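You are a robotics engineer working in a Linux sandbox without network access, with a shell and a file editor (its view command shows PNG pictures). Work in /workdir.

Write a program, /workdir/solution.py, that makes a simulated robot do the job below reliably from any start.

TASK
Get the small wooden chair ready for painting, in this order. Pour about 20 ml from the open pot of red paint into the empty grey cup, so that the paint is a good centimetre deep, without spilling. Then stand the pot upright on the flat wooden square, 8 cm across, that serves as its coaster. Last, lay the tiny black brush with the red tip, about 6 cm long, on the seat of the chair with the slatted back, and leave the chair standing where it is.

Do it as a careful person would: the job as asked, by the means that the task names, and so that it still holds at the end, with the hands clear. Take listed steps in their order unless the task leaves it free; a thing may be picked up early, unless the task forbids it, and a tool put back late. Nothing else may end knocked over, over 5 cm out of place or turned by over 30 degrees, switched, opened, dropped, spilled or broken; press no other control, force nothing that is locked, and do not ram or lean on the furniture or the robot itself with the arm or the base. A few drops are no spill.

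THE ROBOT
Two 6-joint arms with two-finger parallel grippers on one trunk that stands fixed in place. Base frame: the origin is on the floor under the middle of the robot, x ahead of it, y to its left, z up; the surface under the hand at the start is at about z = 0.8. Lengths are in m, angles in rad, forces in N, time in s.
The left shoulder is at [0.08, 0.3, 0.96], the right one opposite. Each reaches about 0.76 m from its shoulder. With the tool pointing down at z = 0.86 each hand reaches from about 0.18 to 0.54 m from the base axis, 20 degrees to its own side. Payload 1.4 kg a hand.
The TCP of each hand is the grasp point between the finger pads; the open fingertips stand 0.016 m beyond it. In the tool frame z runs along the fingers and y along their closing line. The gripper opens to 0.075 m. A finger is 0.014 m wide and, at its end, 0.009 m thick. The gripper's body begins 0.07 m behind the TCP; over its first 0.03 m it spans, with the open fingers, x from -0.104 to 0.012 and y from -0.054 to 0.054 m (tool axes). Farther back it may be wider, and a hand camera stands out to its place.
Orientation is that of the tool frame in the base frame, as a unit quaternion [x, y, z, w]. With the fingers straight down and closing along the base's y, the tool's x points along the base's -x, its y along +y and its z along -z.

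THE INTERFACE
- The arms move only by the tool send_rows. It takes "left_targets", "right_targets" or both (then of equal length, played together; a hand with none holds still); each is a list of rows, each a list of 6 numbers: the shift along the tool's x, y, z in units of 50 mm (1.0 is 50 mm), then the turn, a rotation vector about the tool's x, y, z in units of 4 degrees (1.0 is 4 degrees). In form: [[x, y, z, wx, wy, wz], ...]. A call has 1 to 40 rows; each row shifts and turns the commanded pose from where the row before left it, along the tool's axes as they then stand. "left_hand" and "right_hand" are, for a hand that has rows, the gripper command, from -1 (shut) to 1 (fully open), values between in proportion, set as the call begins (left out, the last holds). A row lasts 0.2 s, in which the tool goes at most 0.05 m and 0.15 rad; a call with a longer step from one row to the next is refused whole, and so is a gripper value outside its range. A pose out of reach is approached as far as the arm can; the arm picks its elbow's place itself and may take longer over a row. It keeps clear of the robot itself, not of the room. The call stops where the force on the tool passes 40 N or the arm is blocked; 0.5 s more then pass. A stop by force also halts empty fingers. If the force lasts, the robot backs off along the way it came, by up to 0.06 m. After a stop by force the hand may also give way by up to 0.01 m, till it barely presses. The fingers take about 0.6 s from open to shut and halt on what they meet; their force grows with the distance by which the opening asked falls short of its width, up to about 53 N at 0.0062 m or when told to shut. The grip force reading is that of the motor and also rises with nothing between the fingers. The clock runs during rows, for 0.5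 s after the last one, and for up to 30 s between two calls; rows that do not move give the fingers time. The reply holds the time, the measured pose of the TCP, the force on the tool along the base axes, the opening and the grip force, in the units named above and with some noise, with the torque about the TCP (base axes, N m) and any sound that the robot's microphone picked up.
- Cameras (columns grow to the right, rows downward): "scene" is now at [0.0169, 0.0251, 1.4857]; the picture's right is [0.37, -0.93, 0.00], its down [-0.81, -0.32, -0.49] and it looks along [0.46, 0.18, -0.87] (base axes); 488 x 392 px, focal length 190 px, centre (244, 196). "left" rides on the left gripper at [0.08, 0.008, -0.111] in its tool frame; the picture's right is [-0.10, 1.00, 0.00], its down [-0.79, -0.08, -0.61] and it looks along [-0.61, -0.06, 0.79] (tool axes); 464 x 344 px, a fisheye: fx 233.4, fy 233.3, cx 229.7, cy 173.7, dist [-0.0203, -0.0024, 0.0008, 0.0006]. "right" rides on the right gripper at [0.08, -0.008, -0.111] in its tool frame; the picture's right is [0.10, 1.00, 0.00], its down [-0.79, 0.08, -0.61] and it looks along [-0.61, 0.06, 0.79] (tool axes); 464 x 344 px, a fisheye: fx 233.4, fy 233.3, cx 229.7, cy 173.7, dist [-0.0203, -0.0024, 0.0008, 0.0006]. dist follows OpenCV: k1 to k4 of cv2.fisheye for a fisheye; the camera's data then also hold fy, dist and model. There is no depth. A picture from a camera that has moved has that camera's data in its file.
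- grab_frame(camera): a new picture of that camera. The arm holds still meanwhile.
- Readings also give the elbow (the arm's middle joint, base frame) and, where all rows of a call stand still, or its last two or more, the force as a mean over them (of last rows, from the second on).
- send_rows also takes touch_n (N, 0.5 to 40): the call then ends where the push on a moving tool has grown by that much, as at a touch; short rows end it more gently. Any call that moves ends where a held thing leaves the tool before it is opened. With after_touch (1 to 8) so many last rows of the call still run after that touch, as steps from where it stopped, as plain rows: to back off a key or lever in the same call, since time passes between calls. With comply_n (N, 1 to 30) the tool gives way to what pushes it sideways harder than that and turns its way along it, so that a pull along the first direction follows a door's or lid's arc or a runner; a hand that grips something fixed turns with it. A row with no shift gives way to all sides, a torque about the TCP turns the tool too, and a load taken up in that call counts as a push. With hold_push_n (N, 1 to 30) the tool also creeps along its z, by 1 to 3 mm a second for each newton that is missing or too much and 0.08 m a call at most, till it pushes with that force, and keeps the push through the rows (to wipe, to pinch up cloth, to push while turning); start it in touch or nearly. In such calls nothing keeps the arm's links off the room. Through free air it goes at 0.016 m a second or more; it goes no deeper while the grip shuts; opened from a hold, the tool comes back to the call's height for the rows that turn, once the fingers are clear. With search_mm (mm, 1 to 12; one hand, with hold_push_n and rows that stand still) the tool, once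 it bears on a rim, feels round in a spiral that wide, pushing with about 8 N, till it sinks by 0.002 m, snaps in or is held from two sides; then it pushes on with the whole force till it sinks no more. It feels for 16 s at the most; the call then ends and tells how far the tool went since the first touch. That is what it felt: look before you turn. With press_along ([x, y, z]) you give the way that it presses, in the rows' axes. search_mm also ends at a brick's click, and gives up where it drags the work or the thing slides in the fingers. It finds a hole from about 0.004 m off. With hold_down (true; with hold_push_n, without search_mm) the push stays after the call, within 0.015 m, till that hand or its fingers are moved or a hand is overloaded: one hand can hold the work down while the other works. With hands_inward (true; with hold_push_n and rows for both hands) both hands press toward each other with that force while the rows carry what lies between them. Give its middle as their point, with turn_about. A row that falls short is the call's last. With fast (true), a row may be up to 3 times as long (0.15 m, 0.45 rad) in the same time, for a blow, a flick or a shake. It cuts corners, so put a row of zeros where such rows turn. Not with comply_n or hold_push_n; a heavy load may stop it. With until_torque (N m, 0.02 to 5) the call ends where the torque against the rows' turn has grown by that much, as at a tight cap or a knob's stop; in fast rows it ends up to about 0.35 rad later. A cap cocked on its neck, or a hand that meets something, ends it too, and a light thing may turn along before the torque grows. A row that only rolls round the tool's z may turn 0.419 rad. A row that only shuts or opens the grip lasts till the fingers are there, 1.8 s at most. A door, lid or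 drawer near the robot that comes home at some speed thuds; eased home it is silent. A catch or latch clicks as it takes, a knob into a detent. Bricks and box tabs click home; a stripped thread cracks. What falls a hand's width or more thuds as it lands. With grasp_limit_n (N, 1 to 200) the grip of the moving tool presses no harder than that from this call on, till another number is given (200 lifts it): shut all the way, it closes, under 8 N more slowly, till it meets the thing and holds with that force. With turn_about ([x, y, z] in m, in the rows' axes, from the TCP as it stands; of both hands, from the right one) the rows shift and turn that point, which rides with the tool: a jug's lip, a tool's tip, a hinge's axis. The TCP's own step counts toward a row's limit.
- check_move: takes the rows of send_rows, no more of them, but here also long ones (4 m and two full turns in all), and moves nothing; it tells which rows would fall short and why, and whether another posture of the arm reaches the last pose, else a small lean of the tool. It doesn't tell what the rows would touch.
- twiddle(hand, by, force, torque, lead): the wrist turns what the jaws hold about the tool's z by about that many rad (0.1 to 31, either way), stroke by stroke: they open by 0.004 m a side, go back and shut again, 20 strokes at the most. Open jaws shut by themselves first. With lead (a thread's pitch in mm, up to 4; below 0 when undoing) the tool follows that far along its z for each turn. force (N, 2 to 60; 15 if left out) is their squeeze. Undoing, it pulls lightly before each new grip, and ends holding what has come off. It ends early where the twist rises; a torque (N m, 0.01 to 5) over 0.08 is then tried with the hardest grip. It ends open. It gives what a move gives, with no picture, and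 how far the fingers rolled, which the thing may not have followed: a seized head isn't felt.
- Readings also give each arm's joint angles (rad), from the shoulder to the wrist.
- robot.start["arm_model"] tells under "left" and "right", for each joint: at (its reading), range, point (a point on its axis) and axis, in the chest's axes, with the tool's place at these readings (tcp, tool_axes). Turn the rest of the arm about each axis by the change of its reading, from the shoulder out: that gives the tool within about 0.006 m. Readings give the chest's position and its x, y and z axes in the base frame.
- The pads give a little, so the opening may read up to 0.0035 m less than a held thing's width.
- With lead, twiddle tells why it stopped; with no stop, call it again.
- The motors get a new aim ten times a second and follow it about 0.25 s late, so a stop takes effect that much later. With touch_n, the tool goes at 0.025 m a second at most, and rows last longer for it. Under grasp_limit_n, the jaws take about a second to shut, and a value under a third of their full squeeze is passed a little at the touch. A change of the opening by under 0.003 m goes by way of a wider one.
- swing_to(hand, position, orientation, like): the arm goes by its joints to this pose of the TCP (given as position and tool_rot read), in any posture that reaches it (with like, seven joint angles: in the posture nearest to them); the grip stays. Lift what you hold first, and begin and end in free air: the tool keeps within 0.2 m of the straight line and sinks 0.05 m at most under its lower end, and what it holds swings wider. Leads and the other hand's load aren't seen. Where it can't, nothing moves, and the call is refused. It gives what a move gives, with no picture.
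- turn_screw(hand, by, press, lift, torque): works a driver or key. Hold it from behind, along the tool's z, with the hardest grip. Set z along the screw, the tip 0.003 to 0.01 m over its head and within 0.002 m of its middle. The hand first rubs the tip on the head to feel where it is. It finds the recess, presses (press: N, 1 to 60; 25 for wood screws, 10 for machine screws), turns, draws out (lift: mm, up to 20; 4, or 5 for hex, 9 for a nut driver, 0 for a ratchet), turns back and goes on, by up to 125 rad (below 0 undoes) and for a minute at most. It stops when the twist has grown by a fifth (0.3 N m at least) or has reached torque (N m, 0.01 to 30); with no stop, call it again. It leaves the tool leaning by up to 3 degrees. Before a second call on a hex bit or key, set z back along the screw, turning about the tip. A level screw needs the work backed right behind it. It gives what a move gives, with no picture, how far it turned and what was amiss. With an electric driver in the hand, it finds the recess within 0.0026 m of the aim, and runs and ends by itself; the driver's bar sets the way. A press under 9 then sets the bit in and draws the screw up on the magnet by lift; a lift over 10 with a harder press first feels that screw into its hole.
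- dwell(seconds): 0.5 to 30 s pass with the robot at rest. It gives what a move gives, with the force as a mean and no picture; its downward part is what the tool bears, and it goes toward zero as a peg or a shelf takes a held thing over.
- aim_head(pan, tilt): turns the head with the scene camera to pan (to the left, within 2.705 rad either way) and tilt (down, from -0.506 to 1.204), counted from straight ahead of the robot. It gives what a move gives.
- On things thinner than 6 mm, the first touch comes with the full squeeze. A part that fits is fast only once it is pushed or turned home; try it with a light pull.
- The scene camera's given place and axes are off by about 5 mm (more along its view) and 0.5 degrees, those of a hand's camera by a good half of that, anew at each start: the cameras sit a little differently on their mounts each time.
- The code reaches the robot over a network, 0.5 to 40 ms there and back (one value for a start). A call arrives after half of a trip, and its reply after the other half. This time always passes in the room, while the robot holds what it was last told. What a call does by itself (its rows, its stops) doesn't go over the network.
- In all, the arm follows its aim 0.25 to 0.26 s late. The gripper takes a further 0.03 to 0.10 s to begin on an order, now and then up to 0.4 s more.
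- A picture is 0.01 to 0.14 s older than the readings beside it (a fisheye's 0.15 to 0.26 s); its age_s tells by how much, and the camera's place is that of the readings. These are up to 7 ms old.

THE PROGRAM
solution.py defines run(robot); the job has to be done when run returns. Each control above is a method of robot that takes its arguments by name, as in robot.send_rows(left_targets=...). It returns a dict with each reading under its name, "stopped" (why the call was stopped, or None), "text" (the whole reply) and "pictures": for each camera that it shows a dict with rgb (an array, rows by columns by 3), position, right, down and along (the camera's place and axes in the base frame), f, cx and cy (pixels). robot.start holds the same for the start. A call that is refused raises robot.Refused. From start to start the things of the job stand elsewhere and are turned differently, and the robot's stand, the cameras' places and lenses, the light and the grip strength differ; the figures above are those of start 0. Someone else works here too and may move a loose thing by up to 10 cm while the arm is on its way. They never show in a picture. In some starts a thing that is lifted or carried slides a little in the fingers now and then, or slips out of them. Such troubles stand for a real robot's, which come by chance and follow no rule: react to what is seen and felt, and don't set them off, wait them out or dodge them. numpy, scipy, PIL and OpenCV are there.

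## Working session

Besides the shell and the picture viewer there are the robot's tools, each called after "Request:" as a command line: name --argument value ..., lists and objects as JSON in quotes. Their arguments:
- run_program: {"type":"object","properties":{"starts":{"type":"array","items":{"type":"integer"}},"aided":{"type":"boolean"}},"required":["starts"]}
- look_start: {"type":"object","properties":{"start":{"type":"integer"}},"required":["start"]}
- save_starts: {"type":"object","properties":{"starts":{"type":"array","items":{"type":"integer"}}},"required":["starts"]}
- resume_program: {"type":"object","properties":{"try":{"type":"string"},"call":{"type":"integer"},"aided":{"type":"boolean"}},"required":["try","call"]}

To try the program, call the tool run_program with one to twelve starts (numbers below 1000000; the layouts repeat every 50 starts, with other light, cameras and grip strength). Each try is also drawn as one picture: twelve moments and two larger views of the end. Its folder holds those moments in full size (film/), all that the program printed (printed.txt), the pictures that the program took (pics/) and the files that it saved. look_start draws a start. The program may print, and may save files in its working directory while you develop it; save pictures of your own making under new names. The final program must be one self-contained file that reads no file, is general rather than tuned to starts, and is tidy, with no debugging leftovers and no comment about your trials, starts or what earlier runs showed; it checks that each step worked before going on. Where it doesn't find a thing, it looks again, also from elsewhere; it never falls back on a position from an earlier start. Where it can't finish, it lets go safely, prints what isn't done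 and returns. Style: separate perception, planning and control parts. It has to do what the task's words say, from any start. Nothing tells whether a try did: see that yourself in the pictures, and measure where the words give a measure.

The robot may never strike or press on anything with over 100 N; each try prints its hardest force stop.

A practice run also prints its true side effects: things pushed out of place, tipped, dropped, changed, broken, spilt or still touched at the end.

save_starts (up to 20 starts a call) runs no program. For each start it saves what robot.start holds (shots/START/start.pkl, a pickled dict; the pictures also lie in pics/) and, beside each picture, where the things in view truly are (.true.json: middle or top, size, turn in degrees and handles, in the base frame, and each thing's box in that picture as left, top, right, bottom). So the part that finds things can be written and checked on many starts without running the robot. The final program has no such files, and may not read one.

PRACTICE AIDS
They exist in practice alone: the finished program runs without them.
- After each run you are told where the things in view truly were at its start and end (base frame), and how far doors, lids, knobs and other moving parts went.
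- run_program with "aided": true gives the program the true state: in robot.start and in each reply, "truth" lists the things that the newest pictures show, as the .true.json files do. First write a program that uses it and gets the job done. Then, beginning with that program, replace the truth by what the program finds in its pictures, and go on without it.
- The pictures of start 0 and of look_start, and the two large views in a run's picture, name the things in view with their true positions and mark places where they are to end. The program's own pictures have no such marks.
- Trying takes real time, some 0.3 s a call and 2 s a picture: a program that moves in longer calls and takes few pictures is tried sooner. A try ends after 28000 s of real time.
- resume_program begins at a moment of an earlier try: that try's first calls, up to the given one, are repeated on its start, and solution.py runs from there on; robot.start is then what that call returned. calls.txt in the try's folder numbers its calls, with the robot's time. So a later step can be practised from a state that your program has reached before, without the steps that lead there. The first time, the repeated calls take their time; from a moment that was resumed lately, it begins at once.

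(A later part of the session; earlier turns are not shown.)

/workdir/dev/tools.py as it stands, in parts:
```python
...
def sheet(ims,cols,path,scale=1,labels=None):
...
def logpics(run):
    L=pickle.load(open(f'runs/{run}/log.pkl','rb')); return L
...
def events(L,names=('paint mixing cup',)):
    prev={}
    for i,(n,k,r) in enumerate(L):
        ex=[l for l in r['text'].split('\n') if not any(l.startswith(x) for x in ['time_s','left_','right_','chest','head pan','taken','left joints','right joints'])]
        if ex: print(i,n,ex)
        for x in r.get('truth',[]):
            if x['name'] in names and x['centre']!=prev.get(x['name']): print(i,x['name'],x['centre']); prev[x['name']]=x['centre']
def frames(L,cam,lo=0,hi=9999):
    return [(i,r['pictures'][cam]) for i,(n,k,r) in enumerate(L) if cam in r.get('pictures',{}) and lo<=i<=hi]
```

```bash
cd /workdir; ls; ls src dev runs; cat src/a_geometry.py
```

```text
dev
pics
runs
shots
solution.py
src
start0
tools.py
dev:
a1.py
base.py
collect.py
e1.py
e2.py
e3.py
k1.py
k2.py
logwrap.py
tools.py
v1.py

runs:
002_start0
003_start13
004_start13
005_start13

src:
a_geometry.py
c_planning_core.py
d_control.py
"""Pour paint into the cup, stand the pot on its coaster, lay the brush on the chair.

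The file has five parts: geometry, perception, planning, control and the job itself.
Lengths are in metres and angles in radians; poses are in the robot's base frame.
"""
import itertools
from dataclasses import dataclass, field

import cv2
import numpy as np
from scipy.spatial.transform import Rotation

# ======================================================================================
# Geometry: poses, the arms' kinematics and the sizes of the things
# ======================================================================================

UP = np.array([0.0, 0.0, 1.0])
TABLE_Z = 0.8
SIDES = {"left": 1.0, "right": -1.0}

POT_RADIUS, POT_HEIGHT = 0.024, 0.047
CUP_RADIUS, CUP_HEIGHT = 0.030, 0.046
COASTER_HALF, COASTER_HEIGHT = (0.035, 0.034), 0.009
BRUSH_HALF, BRUSH_RADIUS = 0.029, 0.0023
SEAT_HALF, SEAT_HEIGHT, CHAIR_HEIGHT = (0.037, 0.036), 0.070, 0.170

SHOULDER_OFFSET, UPPER_ARM, FOREARM, ELBOW_ZERO = 0.0197, 0.264, 0.2524, 0.2401
WRIST_DROP, HAND_LENGTH, HAND_OFFSET = 0.0741, 0.1662, 0.0439
FINGERTIP, FULL_OPENING = 0.016, 0.075
CAMERA_IN_TOOL = np.array([0.08, 0.0, -0.111])


def rad(degrees):
    return np.radians(np.asarray(degrees, float))


def norm(v):
    return np.linalg.norm(v, axis=-1)


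def unit(v):
    v = np.asarray(v, float)
    return v / np.maximum(norm(v), 1e-12)[..., None]


def dot(a, b):
    return np.sum(a * b, axis=-1)


def vector(x, y, z):
    return np.stack(np.broadcast_arrays(x, y, z), axis=-1).astype(float)


def heading(azimuth):
    return vector(np.cos(azimuth), np.sin(azimuth), 0.0)


def azimuth_of(v):
    return np.arctan2(v[..., 1], v[..., 0])


def wrap(angle):
    return (angle + np.pi) % (2 * np.pi) - np.pi


def turn(rotvec):
    """Rotation matrices for rotation vectors of any batch shape."""
    rotvec = np.asarray(rotvec, float)
    return Rotation.from_rotvec(rotvec.reshape(-1, 3)).as_matrix().reshape(rotvec.shape + (3,))


def turn_vector(rot):
    return Rotation.from_matrix(rot.reshape(-1, 3, 3)).as_rotvec().reshape(rot.shape[:-1])


def yawed(angle):
    return turn(vector(0.0, 0.0, angle))


def align(a, b):
    """The shortest rotation that takes the direction a to the direction b."""
    axis = np.cross(a, b)
    return turn(unit(axis) * np.arctan2(norm(axis), dot(a, b))[..., None])


def grid(*axes):
    """All combinations of the given values, as one flat array for each axis."""
    return [g.ravel() for g in np.meshgrid(*axes, indexing="ij")]


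@dataclass
class Pose:
    """A position and a rotation matrix; both may carry leading batch dimensions."""
    pos: np.ndarray
    rot: np.ndarray = field(default_factory=lambda: np.eye(3))

    def __matmul__(self, other):
        return Pose(self.point(other.pos), self.rot @ other.rot)

    def __getitem__(self, index):
        return Pose(self.pos[index], self.rot[index])

    def point(self, local):
        return self.pos + (self.rot @ np.asarray(local, float)[..., None])[..., 0]

    def points(self, local):
        return self.pos[..., None, :] + local @ np.swapaxes(self.rot, -1, -2)

    def inverse(self):
        back = np.swapaxes(self.rot, -1, -2)
        return Pose(-(back @ self.pos[..., None])[..., 0], back)

    def shifted(self, by):
        return Pose(self.pos + by, self.rot)

    def axis(self, index):
        return self.rot[..., index]

    @property
    def yaw(self):
        return azimuth_of(self.axis(0))

    @property
    def tilt(self):
        return np.arccos(np.clip(self.rot[..., 2, 2], -1.0, 1.0))


def on_table(x, y, yaw=0.0):
    return Pose(vector(x, y, TABLE_Z), yawed(yaw))


def tool_rotation(azimuth, pitch, roll=0.0):
    """Fingers down, pitched forward along the azimuth, then rolled about their own axis."""
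    return yawed(azimuth) @ turn(vector(0.0, np.pi - pitch, 0.0)) @ yawed(roll)


def straight_line(start, goal, step=0.01):
    """Poses from start to goal, evenly spaced in position and in rotation."""
    twist = turn_vector(start.rot.T @ goal.rot)
    count = int(max(norm(goal.pos - start.pos), 0.2 * norm(twist)) / step) + 2
    share = np.linspace(0.0, 1.0, count)[:, None]
    return Pose(start.pos + share * (goal.pos - start.pos), start.rot @ turn(share * twist))


def shoulder_axis(side):
    return np.array([0.06, 0.3 * SIDES[side], 0.96])


def joints_from_readings(side, readings):
    """Joint vector (swing, shoulder, elbow bend, wrist pitch, wrist yaw, roll)."""
    swing, shoulder, _, elbow, pitch, yaw, roll = readings
    sign = SIDES[side]
    return np.array([-sign * swing, shoulder, elbow - ELBOW_ZERO, pitch,
                     sign * (yaw - np.pi / 2), -sign * roll])


def arm_chain(side, joints):
    """The tool's pose, the shoulder, elbow and wrist points, and the wrist yaw axis."""
    swing, lift, bend, wrist_pitch, yaw, roll = (joints[..., [i]] for i in range(6))
    out = heading(swing[..., 0])
    shoulder = shoulder_axis(side) + SHOULDER_OFFSET * out
    elbow = shoulder + UPPER_ARM * (np.sin(lift) * out + np.cos(lift) * UP)
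    wrist = elbow + FOREARM * (np.sin(lift + bend) * out + np.cos(lift + bend) * UP)
    pitch = np.pi - lift - bend - ELBOW_ZERO - wrist_pitch
    ahead = np.sin(pitch) * out - np.cos(pitch) * UP
    yaw_axis = -np.cos(pitch) * out - np.sin(pitch) * UP
    z = np.cos(yaw) * ahead + np.sin(yaw) * np.cross(UP, out)
    x = np.cos(roll) * yaw_axis + np.sin(roll) * np.cross(z, yaw_axis)
    tcp = wrist + WRIST_DROP * ahead + HAND_LENGTH * z + HAND_OFFSET * x
    return Pose(tcp, np.stack([x, np.cross(z, x), z], axis=-1)), shoulder, elbow, wrist, yaw_axis


def forward(side, joints):
    return arm_chain(side, joints)[0]


def inverse(side, pose):
    """Elbow-up joints for a tool pose; a pose beyond reach gives a straight elbow."""
    x, z = pose.axis(0), pose.axis(2)
    hub = pose.pos - HAND_OFFSET * x - HAND_LENGTH * z - shoulder_axis(side)
    swing = azimuth_of(hub)
    out = heading(swing)
    yaw = np.arcsin(np.clip(dot(z, np.cross(UP, out)), -1.0, 1.0))
    pitch = np.arctan2(dot(z, out), -z[..., 2])
    reach = dot(hub, out) - SHOULDER_OFFSET - WRIST_DROP * np.sin(pitch)
    rise = hub[..., 2] + WRIST_DROP * np.cos(pitch)
    cosine = (reach ** 2 + rise ** 2 - UPPER_ARM ** 2 - FOREARM ** 2) / (2 * UPPER_ARM * FOREARM)
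    bend = np.arccos(np.clip(cosine, -1.0, 1.0))
    lift = np.arctan2(reach, rise) - np.arctan2(FOREARM * np.sin(bend),
                                                UPPER_ARM + FOREARM * np.cos(bend))
    yaw_axis = -np.cos(pitch)[..., None] * out - np.sin(pitch)[..., None] * UP
    roll = np.arctan2(dot(x, np.cross(z, yaw_axis)), dot(x, yaw_axis))
    wrist_pitch = np.pi - pitch - lift - bend - ELBOW_ZERO
    return np.stack([swing, lift, bend, wrist_pitch, yaw, roll], axis=-1)


JOINT_LOW = np.array([-1.7, -1.0, 0.2, -1.49, -1.49, -2.02])
JOINT_HIGH = np.array([1.7, 1.9, 2.72, 1.49, 1.49, 2.02])


def joint_slack(joints):
    """About how far the tool can still move before a joint ends; below 0 it is past one."""
    room = np.minimum(joints - JOINT_LOW, JOINT_HIGH - joints)
    stretch = 0.25 * (UPPER_ARM + FOREARM) / 2 * (joints[..., 2] ** 2 - JOINT_LOW[2] ** 2)
    return np.minimum((room * [0.3, 0.3, 0.2, 0.15, 0.15, 0.1]).min(axis=-1), stretch)
```

```bash
cd /workdir; cat src/c_planning_core.py src/d_control.py
```

```text
# ======================================================================================
# Planning: what is in the way, and where the hands go
# ======================================================================================

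def hand_balls(opening):
    """Balls (x, y, z, radius) in the tool frame that outline the fingers and the hand."""
    half = opening / 2
    finger = [(0.0, 0.004, 0.010, 0.006), (-0.002, 0.004, -0.002, 0.008),
              (-0.005, 0.005, -0.017, 0.011), (0.0, 0.006, -0.036, 0.010),
              (-0.022, 0.006, -0.036, 0.010), (0.001, 0.007, -0.056, 0.010),
              (-0.022, 0.007, -0.056, 0.010), (-0.045, 0.007, -0.056, 0.010),
              (-0.070, 0.007, -0.064, 0.009)]
    balls = [(x, s * (half + y), z, r) for x, y, z, r in finger for s in (-1, 1)]
    wide = max(half + 0.004, 0.029)
    balls += [(x, y, -0.083, 0.014) for x in (-0.091, -0.068, -0.046, -0.024, -0.001)
              for y in (-wide, -wide / 3, wide / 3, wide)]
    balls += [(-HAND_OFFSET, 0.0, z, 0.032) for z in (-0.12, -0.15, -0.18)]
    balls += [(-0.088, 0.0, -0.118, 0.021), (0.087, 0.0, -0.119, 0.021)]
    balls += [(x, 0.0, -0.124, 0.009) for x in (0.02, 0.04, 0.06)]
    return np.array(balls)


FINGER_BALLS = 6
NO_LOAD = np.zeros((0, 4))


def robot_balls(side, joints, opening, load=NO_LOAD):
    """Centres and radii of the balls of the load, the hand and the arm, in this order."""
    tool, shoulder, elbow, wrist, yaw_axis = arm_chain(side, joints)
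    local = np.vstack([load, hand_balls(opening)])
    hub = tool.point([-HAND_OFFSET, 0.0, -HAND_LENGTH])
    links = [(hub - 0.07 * yaw_axis, 0.041), (wrist, 0.045), (wrist - 0.04 * yaw_axis, 0.035)]
    links += [(wrist + k * (elbow - wrist), 0.045) for k in (0.2, 0.4, 0.6, 0.8)]
    links += [(elbow + k * (shoulder - elbow), 0.055) for k in (0.0, 0.2, 0.4)]
    centres = np.concatenate([tool.points(local[:, :3]),
                              np.stack([centre for centre, _ in links], axis=-2)], axis=-2)
    return centres, np.concatenate([local[:, 3], [radius for _, radius in links]])


@dataclass
class Post:
    """An upright cylinder that stands on the table."""
    centre: np.ndarray
    radius: float
    height: float

    def distance(self, points):
        across = norm(points[..., :2] - self.centre[:2]) - self.radius
        above = points[..., 2] - TABLE_Z - self.height
        outside = np.hypot(np.maximum(across, 0.0), np.maximum(above, 0.0))
        return outside + np.minimum(np.maximum(across, above), 0.0)


@dataclass
class Block:
    pose: Pose
    half: tuple

    def distance(self, points):
        excess = np.abs((points - self.pose.pos) @ self.pose.rot) - self.half
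        return norm(np.maximum(excess, 0.0)) + np.minimum(excess.max(axis=-1), 0.0)


@dataclass
class Balls:
    centres: np.ndarray
    radii: np.ndarray

    def distance(self, points):
        points, centres = points.astype(np.float32), self.centres.astype(np.float32)
        square = (points ** 2).sum(-1)[..., None] - 2 * points @ centres.T + (centres ** 2).sum(-1)
        return (np.sqrt(np.maximum(square, 0.0)) - self.radii.astype(np.float32)).min(axis=-1)


class TableTop:
    @staticmethod
    def distance(points):
        return points[..., 2] - TABLE_Z


ROBOT_STAND = [Block(Pose(np.array([-0.1, 0.0, 0.7])), (0.26, 0.5, 0.18)),
               Post(np.zeros(2), 0.08, 1.0)]
WORKSPACE_EDGE = Block(Pose(np.array([0.5, -1.0, 1.0])), (1.0, 0.49, 1.0))


def arm_obstacle(side, joints, opening, load=NO_LOAD):
    """An arm as the other arm has to see it, with room for the errors of both."""
    centres, radii = robot_balls(side, joints, opening, load)
    return Balls(centres, radii + 0.025)


def chair_obstacles(chair):
    """The seat with the legs under it, and the raked back."""
    seat = Block(chair @ Pose(vector(0.0, 0.0, SEAT_HEIGHT / 2)), SEAT_HALF + (SEAT_HEIGHT / 2,))
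    rise = (CHAIR_HEIGHT - SEAT_HEIGHT) / 2
    back = chair @ Pose(vector(-0.040, 0.0, SEAT_HEIGHT + rise), turn([0.0, -0.17, 0.0]))
    return [seat, Block(back, (0.006, SEAT_HALF[1], rise + 0.001))]


@dataclass
class Checker:
    """Measures the room round one arm, with a given opening and load, among obstacles."""
    side: str
    obstacles: list
    opening: float = FULL_OPENING
    load: np.ndarray = field(default_factory=lambda: NO_LOAD)

    def clearance(self, joints, skip=0):
        """Least distance to any obstacle; the first `skip` balls are left out."""
        centres, radii = robot_balls(self.side, joints, self.opening, self.load)
        centres, radii = centres[..., skip:, :], radii[skip:]
        gaps = [(obstacle.distance(centres) - radii).min(axis=-1) for obstacle in self.obstacles]
        return np.min(gaps, axis=0)

    def screened(self, pose, skip=0):
        """Joint slack and clearance for a batch of poses; -1 where they are out of reach."""
        joints = inverse(self.side, pose)
        slack = joint_slack(joints)
        room = np.full(slack.shape, -1.0)
        reachable = np.flatnonzero(slack > 0)
        for part in np.array_split(reachable, len(reachable) // 1500 + 1):
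            if len(part):
                room[part] = self.clearance(joints[part], skip)
        return slack, room


class JointSpace:
    """Paths of a hand that may turn as it likes."""
    scale = np.array([0.45, 0.45, 0.35, 0.22, 0.17, 0.1])

    def __init__(self, side):
        self.side = side

    def state(self, pose):
        return inverse(self.side, pose)

    @staticmethod
    def joints(states):
        return states


class UprightSpace:
    """Paths of a hand that keeps its tilt: position and a turn about the vertical."""
    scale = np.array([1.0, 1.0, 1.0, 0.12])

    def __init__(self, side, rot):
        self.side, self.rot = side, rot

    def state(self, pose):
        return np.append(pose.pos, azimuth_of((pose.rot @ self.rot.T)[:, 0]))

    def joints(self, states):
        return inverse(self.side, Pose(states[..., :3], yawed(states[..., 3]) @ self.rot))


def plan_path(space, checker, start, goal, margin=0.025):
    """A joint path between two tool poses that keeps the margin, or None.

    Near the ends the margin may be as small as it is there. The search grows two
    random trees toward each other and then cuts the corners of the route it found.
    """
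    ends = np.array([space.state(start), space.state(goal)])
    end_joints = space.joints(ends)
    end_room = np.minimum(checker.clearance(end_joints), margin) - 0.003
    least_slack = min(joint_slack(end_joints).min() - 0.001, 0.001)
    random = np.random.default_rng(0)

    def between(a, b):
        return np.linspace(a, b, int(norm((b - a) * space.scale) / 0.012) + 2)

    def allowed(states):
        joints = space.joints(states)
        apart = norm((states[:, None] - ends) * space.scale)
        needed = np.minimum((end_room + 0.12 * apart).min(axis=1), margin)
        return (joint_slack(joints) >= least_slack) & (checker.clearance(joints) >= needed)

    def grow(tree, target):
        """Extends the tree toward the target; returns the new branch and whether it arrived."""
        branch = min(tree, key=lambda b: norm((b[-1] - target) * space.scale))
        states = between(branch[-1], target)
        blocked = np.flatnonzero(~allowed(states))
        count = blocked[0] if len(blocked) else len(states)
        if count > 2 or not len(blocked):
            branch = branch + [states[count - 1]]
            tree.append(branch)
        return branch, not len(blocked)

    trees = [[[ends[0]]], [[ends[1]]]]
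    route, arrived = grow(trees[0], ends[1])
    for attempt in range(0 if arrived else 500):
        first = attempt % 2
        centre = ends[0] + random.random() * (ends[1] - ends[0])
        spread = 0.04 + 0.14 * min(attempt / 100, 1.0)
        near, _ = grow(trees[first], centre + random.normal(size=len(centre)) * spread / space.scale)
        far, arrived = grow(trees[1 - first], near[-1])
        if arrived:
            route = near + far[-2::-1] if first == 0 else far + near[-2::-1]
            break
    if not arrived:
        return None
    path = np.vstack([between(a, b) for a, b in zip(route, route[1:])])
    for _ in range(80 if len(route) > 2 else 0):
        i, j = np.sort(random.choice(len(path), 2, replace=False))
        short = between(path[i], path[j])
        if allowed(short).all():
            path = np.vstack([path[:i], short, path[j + 1:]])
    return space.joints(path)


def plan_rise(side, start, height):
    """Straight up to the height, pitching forward only as far as the wrist needs it."""
    pitches = rad(np.arange(0.0, 50.0, 1.0))
    across = np.cross(heading(inverse(side, start)[0]), UP)
    path = []
    for z in np.linspace(start.pos[2], max(height, start.pos[2]), 15):
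        poses = Pose(vector(start.pos[0], start.pos[1], z), turn(pitches[:, None] * across) @ start.rot)
        joints = inverse(side, poses)
        usable = np.flatnonzero(joint_slack(joints) > 0.002)
        if not len(usable):
            break
        path.append(joints[usable[0]])
        pitches = pitches[usable[0]:]
    return np.array(path).reshape(-1, 6)


def parked_pose(side):
    """Folded and swung outward, out of the head camera's view of the table."""
    swing = {"left": 1.15, "right": -0.2}[side]
    return forward(side, np.array([swing, -0.45, 1.85, 1.05, 0.0, 0.0]))


# ======================================================================================
# Control: moving the soft arms exactly, gripping and feeling for a surface
# ======================================================================================

class Trouble(Exception):
    """A step did not go as planned; the caller may look again and retry."""


BRISK, CARRY, GENTLE = 0.028, 0.014, 0.006


class Arm:
    """One arm. Friction makes each joint trail its command by a dead band; the command is
    therefore led by that band in the direction of travel, and the band is learnt on the way."""

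    BAND = np.array([0.004, 0.014, 0.009, 0.010, 0.004, 0.002])
    ROW_SHIFT, ROW_TURN, MOST_ROWS = 0.05, rad(4.0), 40

    def __init__(self, robot, side):
        self.robot, self.side = robot, side
        self.reading = robot.start
        self.command = self.pose
        self.band = self.BAND.copy()
        self.bias = np.zeros(6)
        self.grip = None

    @property
    def pose(self):
        rot = Rotation.from_quat(self.reading[f"{self.side}_tool_rot"]).as_matrix()
        return Pose(np.array(self.reading[f"{self.side}_position"]), rot)

    @property
    def joints(self):
        return joints_from_readings(self.side, self.reading[f"{self.side}_joint angles"])

    @property
    def opening(self):
        return self.reading[f"{self.side}_gripper_width"]

    @property
    def lead(self):
        """How far each joint's command is ahead of the joint, beyond the steady sag."""
        return inverse(self.side, self.command) - self.joints - self.bias

    def wait(self, seconds):
        self.reading = self.robot.dwell(seconds=seconds)

    def _send(self, rows, **options):
        self.reading = self.robot.send_rows(**{f"{self.side}_targets": rows}, **options)
        fell_short = "out of reach" in self.reading["text"]
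        if self.reading["stopped"] or fell_short:
            self.command, self.bias = self.pose, np.zeros(6)
            raise Trouble(f"the {self.side} arm stopped: {self.reading['stopped'] or 'out of reach'}")

    def _command_joints(self, joints):
        """Sends a sequence of commanded joint vectors as rows of tool steps."""
        rows, ends = [], []
        last = self.command
        for pose in (forward(self.side, q) for q in joints):
            twist = turn_vector(last.rot.T @ pose.rot)
            parts = int(max(norm(pose.pos - last.pos) / 0.048, norm(twist) / 0.145)) + 1
            stride = (pose.pos - last.pos) / parts
            for _ in range(parts):
                row = np.concatenate([last.rot.T @ stride / self.ROW_SHIFT,
                                      twist / parts / self.ROW_TURN])
                last = Pose(last.pos + stride, last.rot @ turn(twist / parts))
                rows.append(row.tolist())
                ends.append(last)
        for first in range(0, len(rows), self.MOST_ROWS):
            batch = rows[first:first + self.MOST_ROWS]
            self.command = ends[first + len(batch) - 1]
            self._send(batch)

    def follow(self, path, pace=BRISK, learn=True):
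        """Moves along a joint path from where the arm is; pace is the longest step a row."""
        start = self.joints
        path = np.vstack([start, path])
        tool = forward(self.side, path)
        twist = norm(turn_vector(np.swapaxes(tool.rot[:-1], 1, 2) @ tool.rot[1:]))
        strides = np.maximum(norm(np.diff(tool.pos, axis=0)), 0.25 * twist)
        length = np.concatenate([[0.0], np.cumsum(strides + 1e-9)])
        count = int(np.ceil(length[-1] / pace * 1.2)) + 1
        speed = np.minimum(np.minimum(np.arange(1, count + 1) / 2, np.arange(count, 0, -1) / 4), 1.0)
        marks = np.cumsum(speed) / speed.sum() * length[-1]
        wanted = np.stack([np.interp(marks, length, path[:, i]) for i in range(6)], axis=1)

        sense = np.clip(self.lead / self.band, -1.0, 1.0)
        commands = []
        for before, joints in zip(np.vstack([start, wanted]), wanted):
            sense = np.clip(sense + (joints - before) / 0.0015, -1.0, 1.0)
            commands.append(np.clip(joints + self.bias + sense * self.band,
                                    JOINT_LOW - [0.04, 0.04, 0.1, 0.04, 0.04, 0.03], JOINT_HIGH + 0.035))
        self._command_joints(commands)
        if learn:
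            self._learn(sense, self.joints - start)

    def _learn(self, sense, moved):
        lead = self.lead
        beyond = np.abs(lead) > self.band
        direction = np.where(beyond, np.sign(lead), np.sign(sense))
        excess = direction * lead - self.band
        gain = np.where(beyond, 1.0, 0.7 * ((np.abs(sense) > 0.99) & (np.abs(moved) > 0.003)))
        self.bias = self.bias + 0.75 * gain * direction * excess
        self.band = np.clip(self.band + 0.2 * gain * excess, 0.5 * self.BAND, 1.7 * self.BAND)

    def settle(self, goal, tolerance=0.0015):
        for _ in range(3):
            twist = norm(turn_vector(self.pose.rot.T @ goal.rot))
            if norm(self.pose.pos - goal.pos) < tolerance and twist < 8 * tolerance:
                break
            self.follow([inverse(self.side, goal)], GENTLE)

    def line(self, goal, pace=CARRY, tolerance=None):
        """Moves the tool straight to the goal, and settles there if a tolerance is given."""
        path = inverse(self.side, straight_line(self.pose, goal))
        if joint_slack(path[1:]).min() < min(joint_slack(path[0]), 0.0) - 0.0015:
            raise Trouble(f"the {self.side} arm cannot go straight to {np.round(goal.pos, 3)}")
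        self.follow(path[1:], pace)
        if tolerance:
            self.settle(goal, tolerance)

    def lower_until_touch(self, goal, beyond, step=0.0025):
        """Steps down through the goal till the tool no longer follows; True on a touch."""
        height = self.pose.pos[2]
        while height > goal.pos[2] - beyond:
            height -= step
            level = Pose(vector(goal.pos[0], goal.pos[1], height), goal.rot)
            self.follow([inverse(self.side, level)], GENTLE, learn=False)
            if self.pose.pos[2] - height > 0.0042:
                self.ease()
                return True
        return False

    def ease(self):
        """Takes back the command till the arm only rests on what it touches."""
        self._command_joints([self.joints + self.bias + np.clip(self.lead, -self.band, self.band)])

    def set_opening(self, width):
        self._send([[0.0] * 6], **{f"{self.side}_hand": float(2 * width / FULL_OPENING - 1)})

    def squeeze(self, force):
        self._send([[0.0] * 6], grasp_limit_n=force, **{f"{self.side}_hand": -1.0})
```

```bash
cd /workdir; cat dev/collect.py dev/logwrap.py dev/tools.py
```

```text
def run(robot):
    arms={s:Arm(robot,s) for s in SIDES}
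    robot.aim_head(pan=0.15,tilt=0.93)
    for s,a in arms.items():
        a.follow(plan_rise(s,a.pose,1.03))
        a.follow(plan_path(JointSpace(s),Checker(s,[Block(Pose(np.array([.6,0,.8])),(.3,1,.18))]),a.pose,parked_pose(s)))
    robot.grab_frame(camera='scene')
    N={'pot':'pot of red paint','cup':'paint mixing cup','coaster':'seat blank','brush':'stubby brush','chair':'small wooden chair'}
    def T(n):
        t=robot.truth(N[n]); return None if t is None else on_table(t['centre'][0],t['centre'][1],rad(t['yaw']))
    def obst(s):
        o=[TableTop,WORKSPACE_EDGE]+ROBOT_STAND+[Post(T('pot').pos,.025,.047),Post(T('cup').pos,.031,.047),Post(T('coaster').pos,.048,.01)]
        c=T('chair'); c=c@Pose(np.zeros(3),yawed(np.pi/2))@Pose(np.array([.007,0,0])); o+=chair_obstacles(c)
        b=arms['left' if s=='right' else 'right']; return o+[arm_obstacle(b.side,b.joints,.075)],c
    rng=np.random.default_rng(int(abs(robot.start['left_position'][0])*1e5))
    def visit(s,target,dists,pit,rolls,width,label,tilt=0.0):
        a=arms[s]; o,_=obst(s); ch=Checker(s,o)
        if abs(a.opening-width)>.005: a.set_opening(width)
        az0=azimuth_of(target-shoulder_axis(s))
        for d in dists:
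            n=400; R=tool_rotation(az0+rng.uniform(-.6,.6,n),rad(rng.uniform(*pit,n)),rad(rng.uniform(*rolls,n)))
            P=Pose(target-d*R[...,2]+UP*0.015+tilt*d*R[...,0],R); sl,ro=ch.screened(P); ok=np.flatnonzero((sl>.01)&(ro>.024))
            if not len(ok): print('no view',label,d); continue
            g=P[ok[0]]; path=plan_path(JointSpace(s),ch,a.pose,g)
            if path is None: print('no path',label); continue
            a.follow(path); e0=a.pose.pos-g.pos; n0=len(robot.log); a.settle(g); 
            print(label,d,'err',np.round(e0*1000,1),'->',np.round((a.pose.pos-g.pos)*1000,1),len(robot.log)-n0,'band',np.round(a.band*1000),'bias',np.round(a.bias*1000))
            robot.grab_frame(camera=s); robot.notes.append((len(robot.log)-1,label))
    visit('right',T('pot').pos+UP*.027,[.13,.065],(10,50),(-5,5),.075,'pot')
    visit('right',T('coaster').pos+UP*.03,[.09,.04],(10,55),(-5,5),.075,'coaster')
    visit('right',T('cup').pos+UP*.07,[.05,.0],(35,75),(-5,5),.075,'cup')
    a=arms['right']; a.follow(plan_path(JointSpace('right'),Checker('right',obst('right')[0]),a.pose,parked_pose('right')))
    visit('left',T('cup').pos+UP*.03,[.15],(15,45),(-90,90),.0,'cup')
    if T('brush') is not None: visit('left',T('brush').pos+UP*.016,[.12,.035],(0,30),(-100,100),.035,'brush')
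    visit('left',obst('left')[1].pos+UP*.086,[.15,.08,.03],(0,35),(-110,110),.005,'chair')


# ---- development only: logging wrapper ----
import pickle as _pickle, time as _time
class _Logged:
    def __init__(s, robot):
        s._r=robot; s.start=robot.start; s.Refused=robot.Refused; s.log=[('start',None,robot.start)]; s.notes=[]
    def __getattr__(s, name):
        f=getattr(s._r,name)
        def call(**k):
            r=f(**k); s.log.append((name,k,r)); return r
        return call
    def truth(s,name):
        for n,k,r in s.log[::-1]:
            for t in r.get('truth',[]):
                if t['name']==name: return t
_run=run
_print=print
def run(robot):
    global print
    lr=_Logged(robot); globals()['LOG']=lr
    def print(*a,**k): _print(f'[{len(lr.log)-1}]',*a,**k)
    t0=_time.process_time()
    try: _run(lr)
    finally:
        _pickle.dump(lr.log,open('log.pkl','wb')); _pickle.dump(lr.notes,open('notes.pkl','wb')); _print('cpu',round(_time.process_time()-t0,1))
import pickle, json, numpy as np, cv2, glob
from PIL import Image
def load(s): return pickle.load(open(f'shots/{s}/start.pkl','rb'))
def truth(s):
    d={}
    for f in sorted(glob.glob(f'shots/{s}/pics/*.true.json')):
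        for t in json.load(open(f))['things']: d[t['name']]=t
    return d
def sheet(ims,cols,path,scale=1,labels=None):
    h=max(i.shape[0] for i in ims); w=max(i.shape[1] for i in ims)
    rows=(len(ims)+cols-1)//cols
    o=np.zeros((rows*h,cols*w,3),np.uint8)
    for k,i in enumerate(ims):
        i=i.copy()
        if labels is not None: cv2.putText(i,str(labels[k]),(4,16),0,0.5,(255,255,0),1)
        o[k//cols*h:k//cols*h+i.shape[0],k%cols*w:k%cols*w+i.shape[1]]=i
    if scale!=1: o=cv2.resize(o,None,fx=scale,fy=scale,interpolation=cv2.INTER_CUBIC if scale>1 else cv2.INTER_AREA)
    Image.fromarray(o).save(path)
from scipy.spatial.transform import Rotation as Rot
from scipy.optimize import least_squares
def camR(p): 
    R=np.array([p['right'],p['down'],p['along']],float).T
    u,_,v=np.linalg.svd(R); return u@v
def proj(p,X,R=None,t=None):
    R=camR(p) if R is None else R; t=np.array(p['position']) if t is None else t
    c=(np.atleast_2d(X)-t)@R
    if 'dist' in p:
        r=np.hypot(c[:,0],c[:,1])+1e-12; th=np.arctan2(r,c[:,2]); k=p['dist']
        td=th*(1+k[0]*th**2+k[1]*th**4+k[2]*th**6+k[3]*th**8)
        return np.c_[p['f']*td*c[:,0]/r+p['cx'],p['fy']*td*c[:,1]/r+p['cy']]
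    return np.c_[p['f']*c[:,0]/c[:,2]+p['cx'],p['f']*c[:,1]/c[:,2]+p['cy']]
def logpics(run):
    L=pickle.load(open(f'runs/{run}/log.pkl','rb')); return L
def crop(im,cx,cy,r,out=450):
    M=np.array([[out/(2*r),0,out/2-cx*out/(2*r)],[0,out/(2*r),out/2-cy*out/(2*r)]])
    return cv2.warpAffine(im,M,(out,out),flags=cv2.INTER_CUBIC)
def pic(L,i): return list(L[i][2]['pictures'].values())[0]
def events(L,names=('paint mixing cup',)):
    prev={}
    for i,(n,k,r) in enumerate(L):
        ex=[l for l in r['text'].split('\n') if not any(l.startswith(x) for x in ['time_s','left_','right_','chest','head pan','taken','left joints','right joints'])]
        if ex: print(i,n,ex)
        for x in r.get('truth',[]):
            if x['name'] in names and x['centre']!=prev.get(x['name']): print(i,x['name'],x['centre']); prev[x['name']]=x['centre']
def frames(L,cam,lo=0,hi=9999):
    return [(i,r['pictures'][cam]) for i,(n,k,r) in enumerate(L) if cam in r.get('pictures',{}) and lo<=i<=hi]
```

Request:
run_program --starts '[0,1]' --aided true

```text
start 0: the program ran to its end; ended at 69 s after 49 calls; force stops 0; side effects: none; picture: runs/006_start0/film.png
truly, at the start (base frame, m): pot of red paint middle [0.578, 0.046, 0.823], turned -86.0 degrees; paint mixing cup middle [0.493, 0.056, 0.823], turned 173.0 degrees; seat blank middle [0.521, -0.163, 0.804], turned 19.0 degrees; stubby brush middle [0.364, 0.058, 0.802], turned 25.0 degrees; small wooden chair middle [0.56, 0.399, 0.885], turned 83.0 degrees; rinsing glass middle [0.665, 0.355, 0.846], turned 180.0 degrees; lid of the green paint middle [0.67, 0.245, 0.845], turned 180.0 degrees; pot of green paint middle [0.67, 0.245, 0.823], turned 180.0 degrees; lid of the red paint middle [0.7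, 0.15, 0.806], turned -180.0 degrees; lid of the blue paint middle [0.75, 0.245, 0.845], turned 180.0 degrees; model table middle [0.71, 0.475, 0.85], turned 172.0 degrees; pot of blue paint middle [0.75, 0.245, 0.823], turned 180.0 degrees; red art brush middle [0.825, 0.315, 0.805], turned 3.0 degrees
truly, at the end (base frame, m): pot of red paint middle [0.578, 0.046, 0.823], turned -86.0 degrees; paint mixing cup middle [0.493, 0.056, 0.823], turned 173.0 degrees; seat blank middle [0.521, -0.163, 0.804], turned 19.0 degrees; stubby brush middle [0.364, 0.058, 0.802], turned 25.0 degrees; small wooden chair middle [0.56, 0.399, 0.885], turned 83.0 degrees; rinsing glass middle [0.665, 0.355, 0.846], turned 180.0 degrees; model table middle [0.71, 0.475, 0.85], turned 172.0 degrees; lid of the green paint middle [0.67, 0.245, 0.845], turned 180.0 degrees; pot of green paint middle [0.67, 0.245, 0.823], turned 180.0 degrees; lid of the blue paint middle [0.75, 0.245, 0.845], turned 180.0 degrees; pot of blue paint middle [0.75, 0.245, 0.823], turned 180.0 degrees; lid of the red paint middle [0.7, 0.15, 0.806], turned -180.0 degrees; blue art brush middle [0.83, 0.355, 0.805], turned -3.0 degrees; red art brush middle [0.825, 0.315, 0.805], turned 3.0 degrees; beeswax block middle [0.675, 0.69, 0.811], turned -85.0 degrees; model stool middle [0.88, 0.44, 0.837], turned -168.0 degrees
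truly, parts that move: teach arm hand turns from 0 (shut) to 110 (open) degrees: 0 at the start, 0 to 0 on the way, 0 at the end; teach arm fore link turns from 0 (shut) to 100 (open) degrees: 0 at the start, 0 to 0 on the way, 0 at the end; teach arm upper link turns from 0 (shut) to 60 (open) degrees: -0 at the start, -0 to -0 on the way, -0 at the end
[10] pot 0.13 err [ 1.9  0.4 -0.6] -> [-0.7 -2.2 -1.2] 3 band [ 5. 13.  5.  9.  3.  2.] bias [-2.  1. -4.  2.  1. -1.]
[12] pot 0.065 err [ 1.1 -0.2  0.7] -> [ 1.1 -0.2  0.7] 0 band [ 4. 12.  7.  7.  3.  2.] bias [-1. -3.  5. -6. -1. -0.]
[15] coaster 0.09 err [ 0.7 -1.2 -0.5] -> [-0.3  0.4  0.8] 1 band [ 3. 11.  7.  8.  2.  3.] bias [ 1. -2.  4.  1. -2. -3.]
[19] coaster 0.04 err [-2.6 -0.8 -2. ] -> [0.3 0.2 0.1] 2 band [ 3. 12.  9.  9.  3.  3.] bias [ 0.  0. -4.  5.  3. -2.]
[22] cup 0.05 err [-2.9  0.  -2.4] -> [ 0.6 -0.6  0.3] 1 band [ 3. 12.  9. 10.  3.  3.] bias [-1.  1. -5.  2.  2. -0.]
[24] cup 0.0 err [-0.6  0.2 -0.8] -> [-0.6  0.2 -0.8] 0 band [ 3. 12.  8.  8.  4.  3.] bias [-2.  0. -8.  7.  4. -1.]
[31] cup 0.15 err [-1.7  0.6 -3. ] -> [-2.2  1.3 -1.5] 3 band [ 3. 12. 10.  8.  5.  3.] bias [-1.  7. -6.  2.  2. -2.]
[35] brush 0.12 err [-0.9 -0.3 -1.3] -> [-1.1  0.5 -0.6] 1 band [ 3. 11.  8.  5.  6.  3.] bias [  2.   8. -11.   2.  -2.   0.]
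[37] brush 0.035 err [ 0.3 -0.4 -0.6] -> [ 0.3 -0.4 -0.6] 0 band [ 3. 11.  8.  5.  6.  3.] bias [  1.   7. -11.   3.  -0.   2.]
[42] chair 0.15 err [4.1 0.4 1.9] -> [0.  0.4 1. ] 2 band [ 3. 13.  7.  5.  5.  3.] bias [ 2.  0. -1.  5.  2.  2.]
[45] chair 0.08 err [-2.3 -0.1 -1.5] -> [-0.   0.5 -0.1] 1 band [ 3. 13.  8.  5.  4.  3.] bias [ 3.  1. -6.  5.  0. -4.]
[48] chair 0.03 err [-0.3  2.5  0.1] -> [-0.8 -0.1 -0.9] 1 band [ 2. 14.  9.  7.  5.  3.] bias [ 1. -2. -2. -1. -2.  0.]
cpu 1.2

start 1: the program crashed; ended at 52 s after 36 calls; force stops 0; side effects: none; picture: runs/006_start1/film.png
truly, at the start (base frame, m): pot of red paint middle [0.571, -0.218, 0.823], turned -3.0 degrees; paint mixing cup middle [0.466, 0.088, 0.823], turned -106.0 degrees; seat blank middle [0.636, -0.124, 0.804], turned 45.0 degrees; stubby brush middle [0.61, 0.081, 0.802], turned 15.0 degrees; small wooden chair middle [0.579, 0.17, 0.885], turned 34.0 degrees; rinsing glass middle [0.715, 0.305, 0.846], turned 180.0 degrees; lid of the green paint middle [0.72, 0.195, 0.845], turned 180.0 degrees; pot of green paint middle [0.72, 0.195, 0.823], turned 180.0 degrees; model table middle [0.76, 0.425, 0.85], turned 172.0 degrees; lid of the red paint middle [0.75, 0.1, 0.806], turned -180.0 degrees; lid of the blue paint middle [0.8, 0.195, 0.845], turned 180.0 degrees; pot of blue paint middle [0.8, 0.195, 0.823], turned 180.0 degrees
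truly, at the end (base frame, m): pot of red paint middle [0.571, -0.218, 0.823], turned -3.0 degrees; paint mixing cup middle [0.466, 0.088, 0.823], turned -106.0 degrees; seat blank middle [0.636, -0.124, 0.804], turned 45.0 degrees; stubby brush middle [0.61, 0.081, 0.802], turned 15.0 degrees; small wooden chair middle [0.565, 0.182, 0.893], turned 61.0 degrees; lid of the green paint middle [0.72, 0.195, 0.845], turned 180.0 degrees; pot of green paint middle [0.72, 0.195, 0.823], turned 180.0 degrees; lid of the red paint middle [0.75, 0.1, 0.806], turned -180.0 degrees; lid of the blue paint middle [0.8, 0.195, 0.845], turned 180.0 degrees; rinsing glass middle [0.715, 0.305, 0.846], turned 180.0 degrees; pot of blue paint middle [0.8, 0.195, 0.823], turned 180.0 degrees; model table middle [0.76, 0.425, 0.85], turned 172.0 degrees; stirring stick middle [0.93, 0.145, 0.802], turned -4.0 degrees; blue art brush middle [0.88, 0.305, 0.805], turned -3.0 degrees
truly, parts that move: teach arm fore link turns from 0 (shut) to 100 (open) degrees: 0 at the start, 0 to 0 on the way, 0 at the end; teach arm hand turns from 0 (shut) to 110 (open) degrees: 0 at the start, 0 to 0 on the way, 0 at the end; teach arm upper link turns from 0 (shut) to 60 (open) degrees: -0 at the start, -0 to -0 on the way, -0 at the end
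[9] pot 0.13 err [-2.  -0.7 -4. ] -> [ 0.8 -0.4  0.7] 2 band [ 4. 14. 10.  5.  4.  3.] bias [ 1. -2.  0.  1. -4. -0.]
[11] pot 0.065 err [-0.4 -0.2  0.9] -> [-0.4 -0.2  0.9] 0 band [ 4. 15. 10.  5.  5.  3.] bias [ 2.  1. -2.  2. -1. -1.]
[15] coaster 0.09 err [-1.6  1.7 -0. ] -> [0.5 0.7 0.9] 2 band [ 3. 14. 10.  5.  5.  3.] bias [-0.  1.  2.  1. -3. -2.]
[18] coaster 0.04 err [-1.1 -1.8 -1.7] -> [ 0.3  0.8 -0.5] 1 band [ 3. 14. 11.  6.  5.  3.] bias [ 0.  1. -4.  3. -2. -6.]
[23] cup 0.05 err [-2.7 -2.6 -3.7] -> [-0.8 -0.1  0. ] 3 band [ 3. 14.  9.  5.  5.  3.] bias [ 1.  0. -7.  2. -2. -2.]
[26] cup 0.0 err [ 0.5 -1.5 -0.6] -> [-0.3  0.8  0.1] 1 band [ 2. 14.  8.  5.  5.  3.] bias [ 2. -0. -8.  3. -3.  0.]
[31] cup 0.15 err [ 1.1 -0.5 -2.6] -> [0.4 0.3 0.4] 1 band [ 4. 12.  8.  5.  5.  2.] bias [ 1. -1.  0. -2. -5.  3.]
[34] brush 0.12 err [-0.5 -0.3  0.9] -> [-0.5 -0.3  0.9] 0 band [ 4. 13.  8.  5.  7.  3.] bias [ 0.  1.  1. -2.  1. -5.]
[35] no view brush 0.035
cpu 1.1
Traceback (most recent call last):
  File "solution.py", line 640, in run
    try: _run(lr)
         ~~~~^^^^
  File "solution.py", line 616, in run
    visit('left',obst('left')[1].pos+UP*.086,[.15,.08,.03],(0,35),(-110,110),.005,'chair')
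    ~~~~~^^^^^^^^^^^^^^^^^^^^^^^^^^^^^^^^^^^^^^^^^^^^^^^^^^^^^^^^^^^^^^^^^^^^^^^^^^^^^^^^^
  File "solution.py", line 599, in visit
    if abs(a.opening-width)>.005: a.set_opening(width)
                                  ~~~~~~~~~~~~~^^^^^^^
  File "solution.py", line 577, in set_opening
    self._send([[0.0] * 6], **{f"{self.side}_hand": float(2 * width / FULL_OPENING - 1)})
    ~~~~~~~~~~^^^^^^^^^^^^^^^^^^^^^^^^^^^^^^^^^^^^^^^^^^^^^^^^^^^^^^^^^^^^^^^^^^^^^^^^^^^
  File "solution.py", line 491, in _send
    raise Trouble(f"the {self.side} arm stopped: {self.reading['stopped'] or 'out of reach'}")
<run_path>.Trouble: the left arm stopped: stopped in row 1 (left hand): the held thing left the tool; the commanded pose is now the measured one
```

View /workdir/runs/006_start1/film.png

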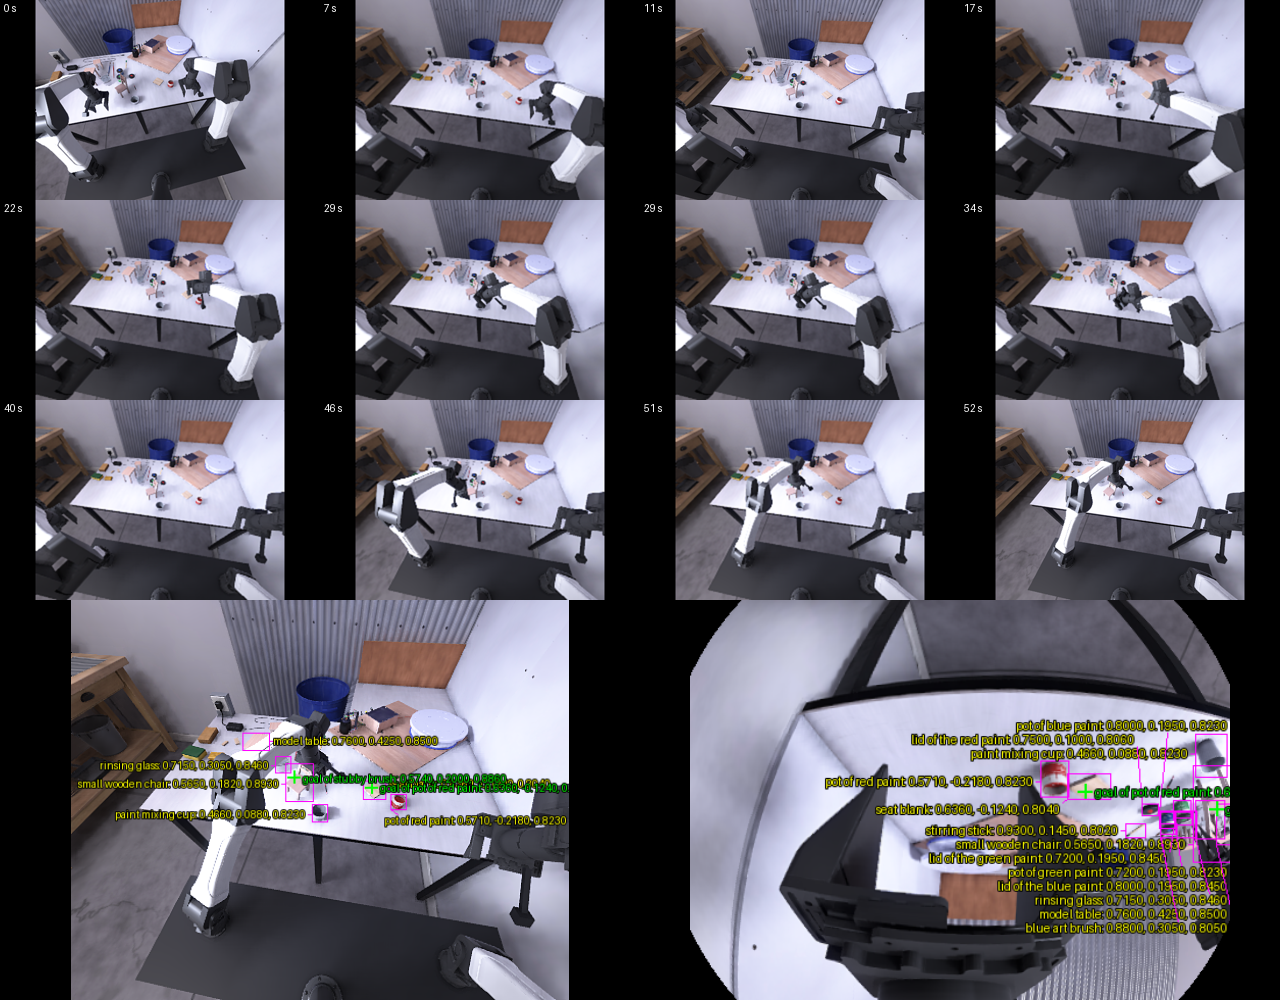

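```bash
cd /workdir; python -c "
from tools import *
L=logpics('006_start1'); events(L,('small wooden chair',))
fr=frames(L,'left',1)
sheet([p['rgb'] for i,p in fr],2,'pics/a.png',labels=[i for i,p in fr])
"; cat runs/006_start1/calls.txt | tail -12
```

```text
0 small wooden chair [0.579, 0.17, 0.885]
36 send_rows ['stopped in row 1 (left hand): the held thing left the tool; the commanded pose is now the measured one']
36 small wooden chair [0.565, 0.182, 0.893]
25 33.1 s send_rows
26 34.0 s send_rows
27 34.0 s grab_frame
28 39.6 s send_rows
29 40.7 s send_rows
30 45.9 s send_rows
31 46.8 s send_rows
32 46.8 s grab_frame
33 47.9 s send_rows
34 50.9 s send_rows
35 50.9 s grab_frame
36 52.3 s send_rows
```

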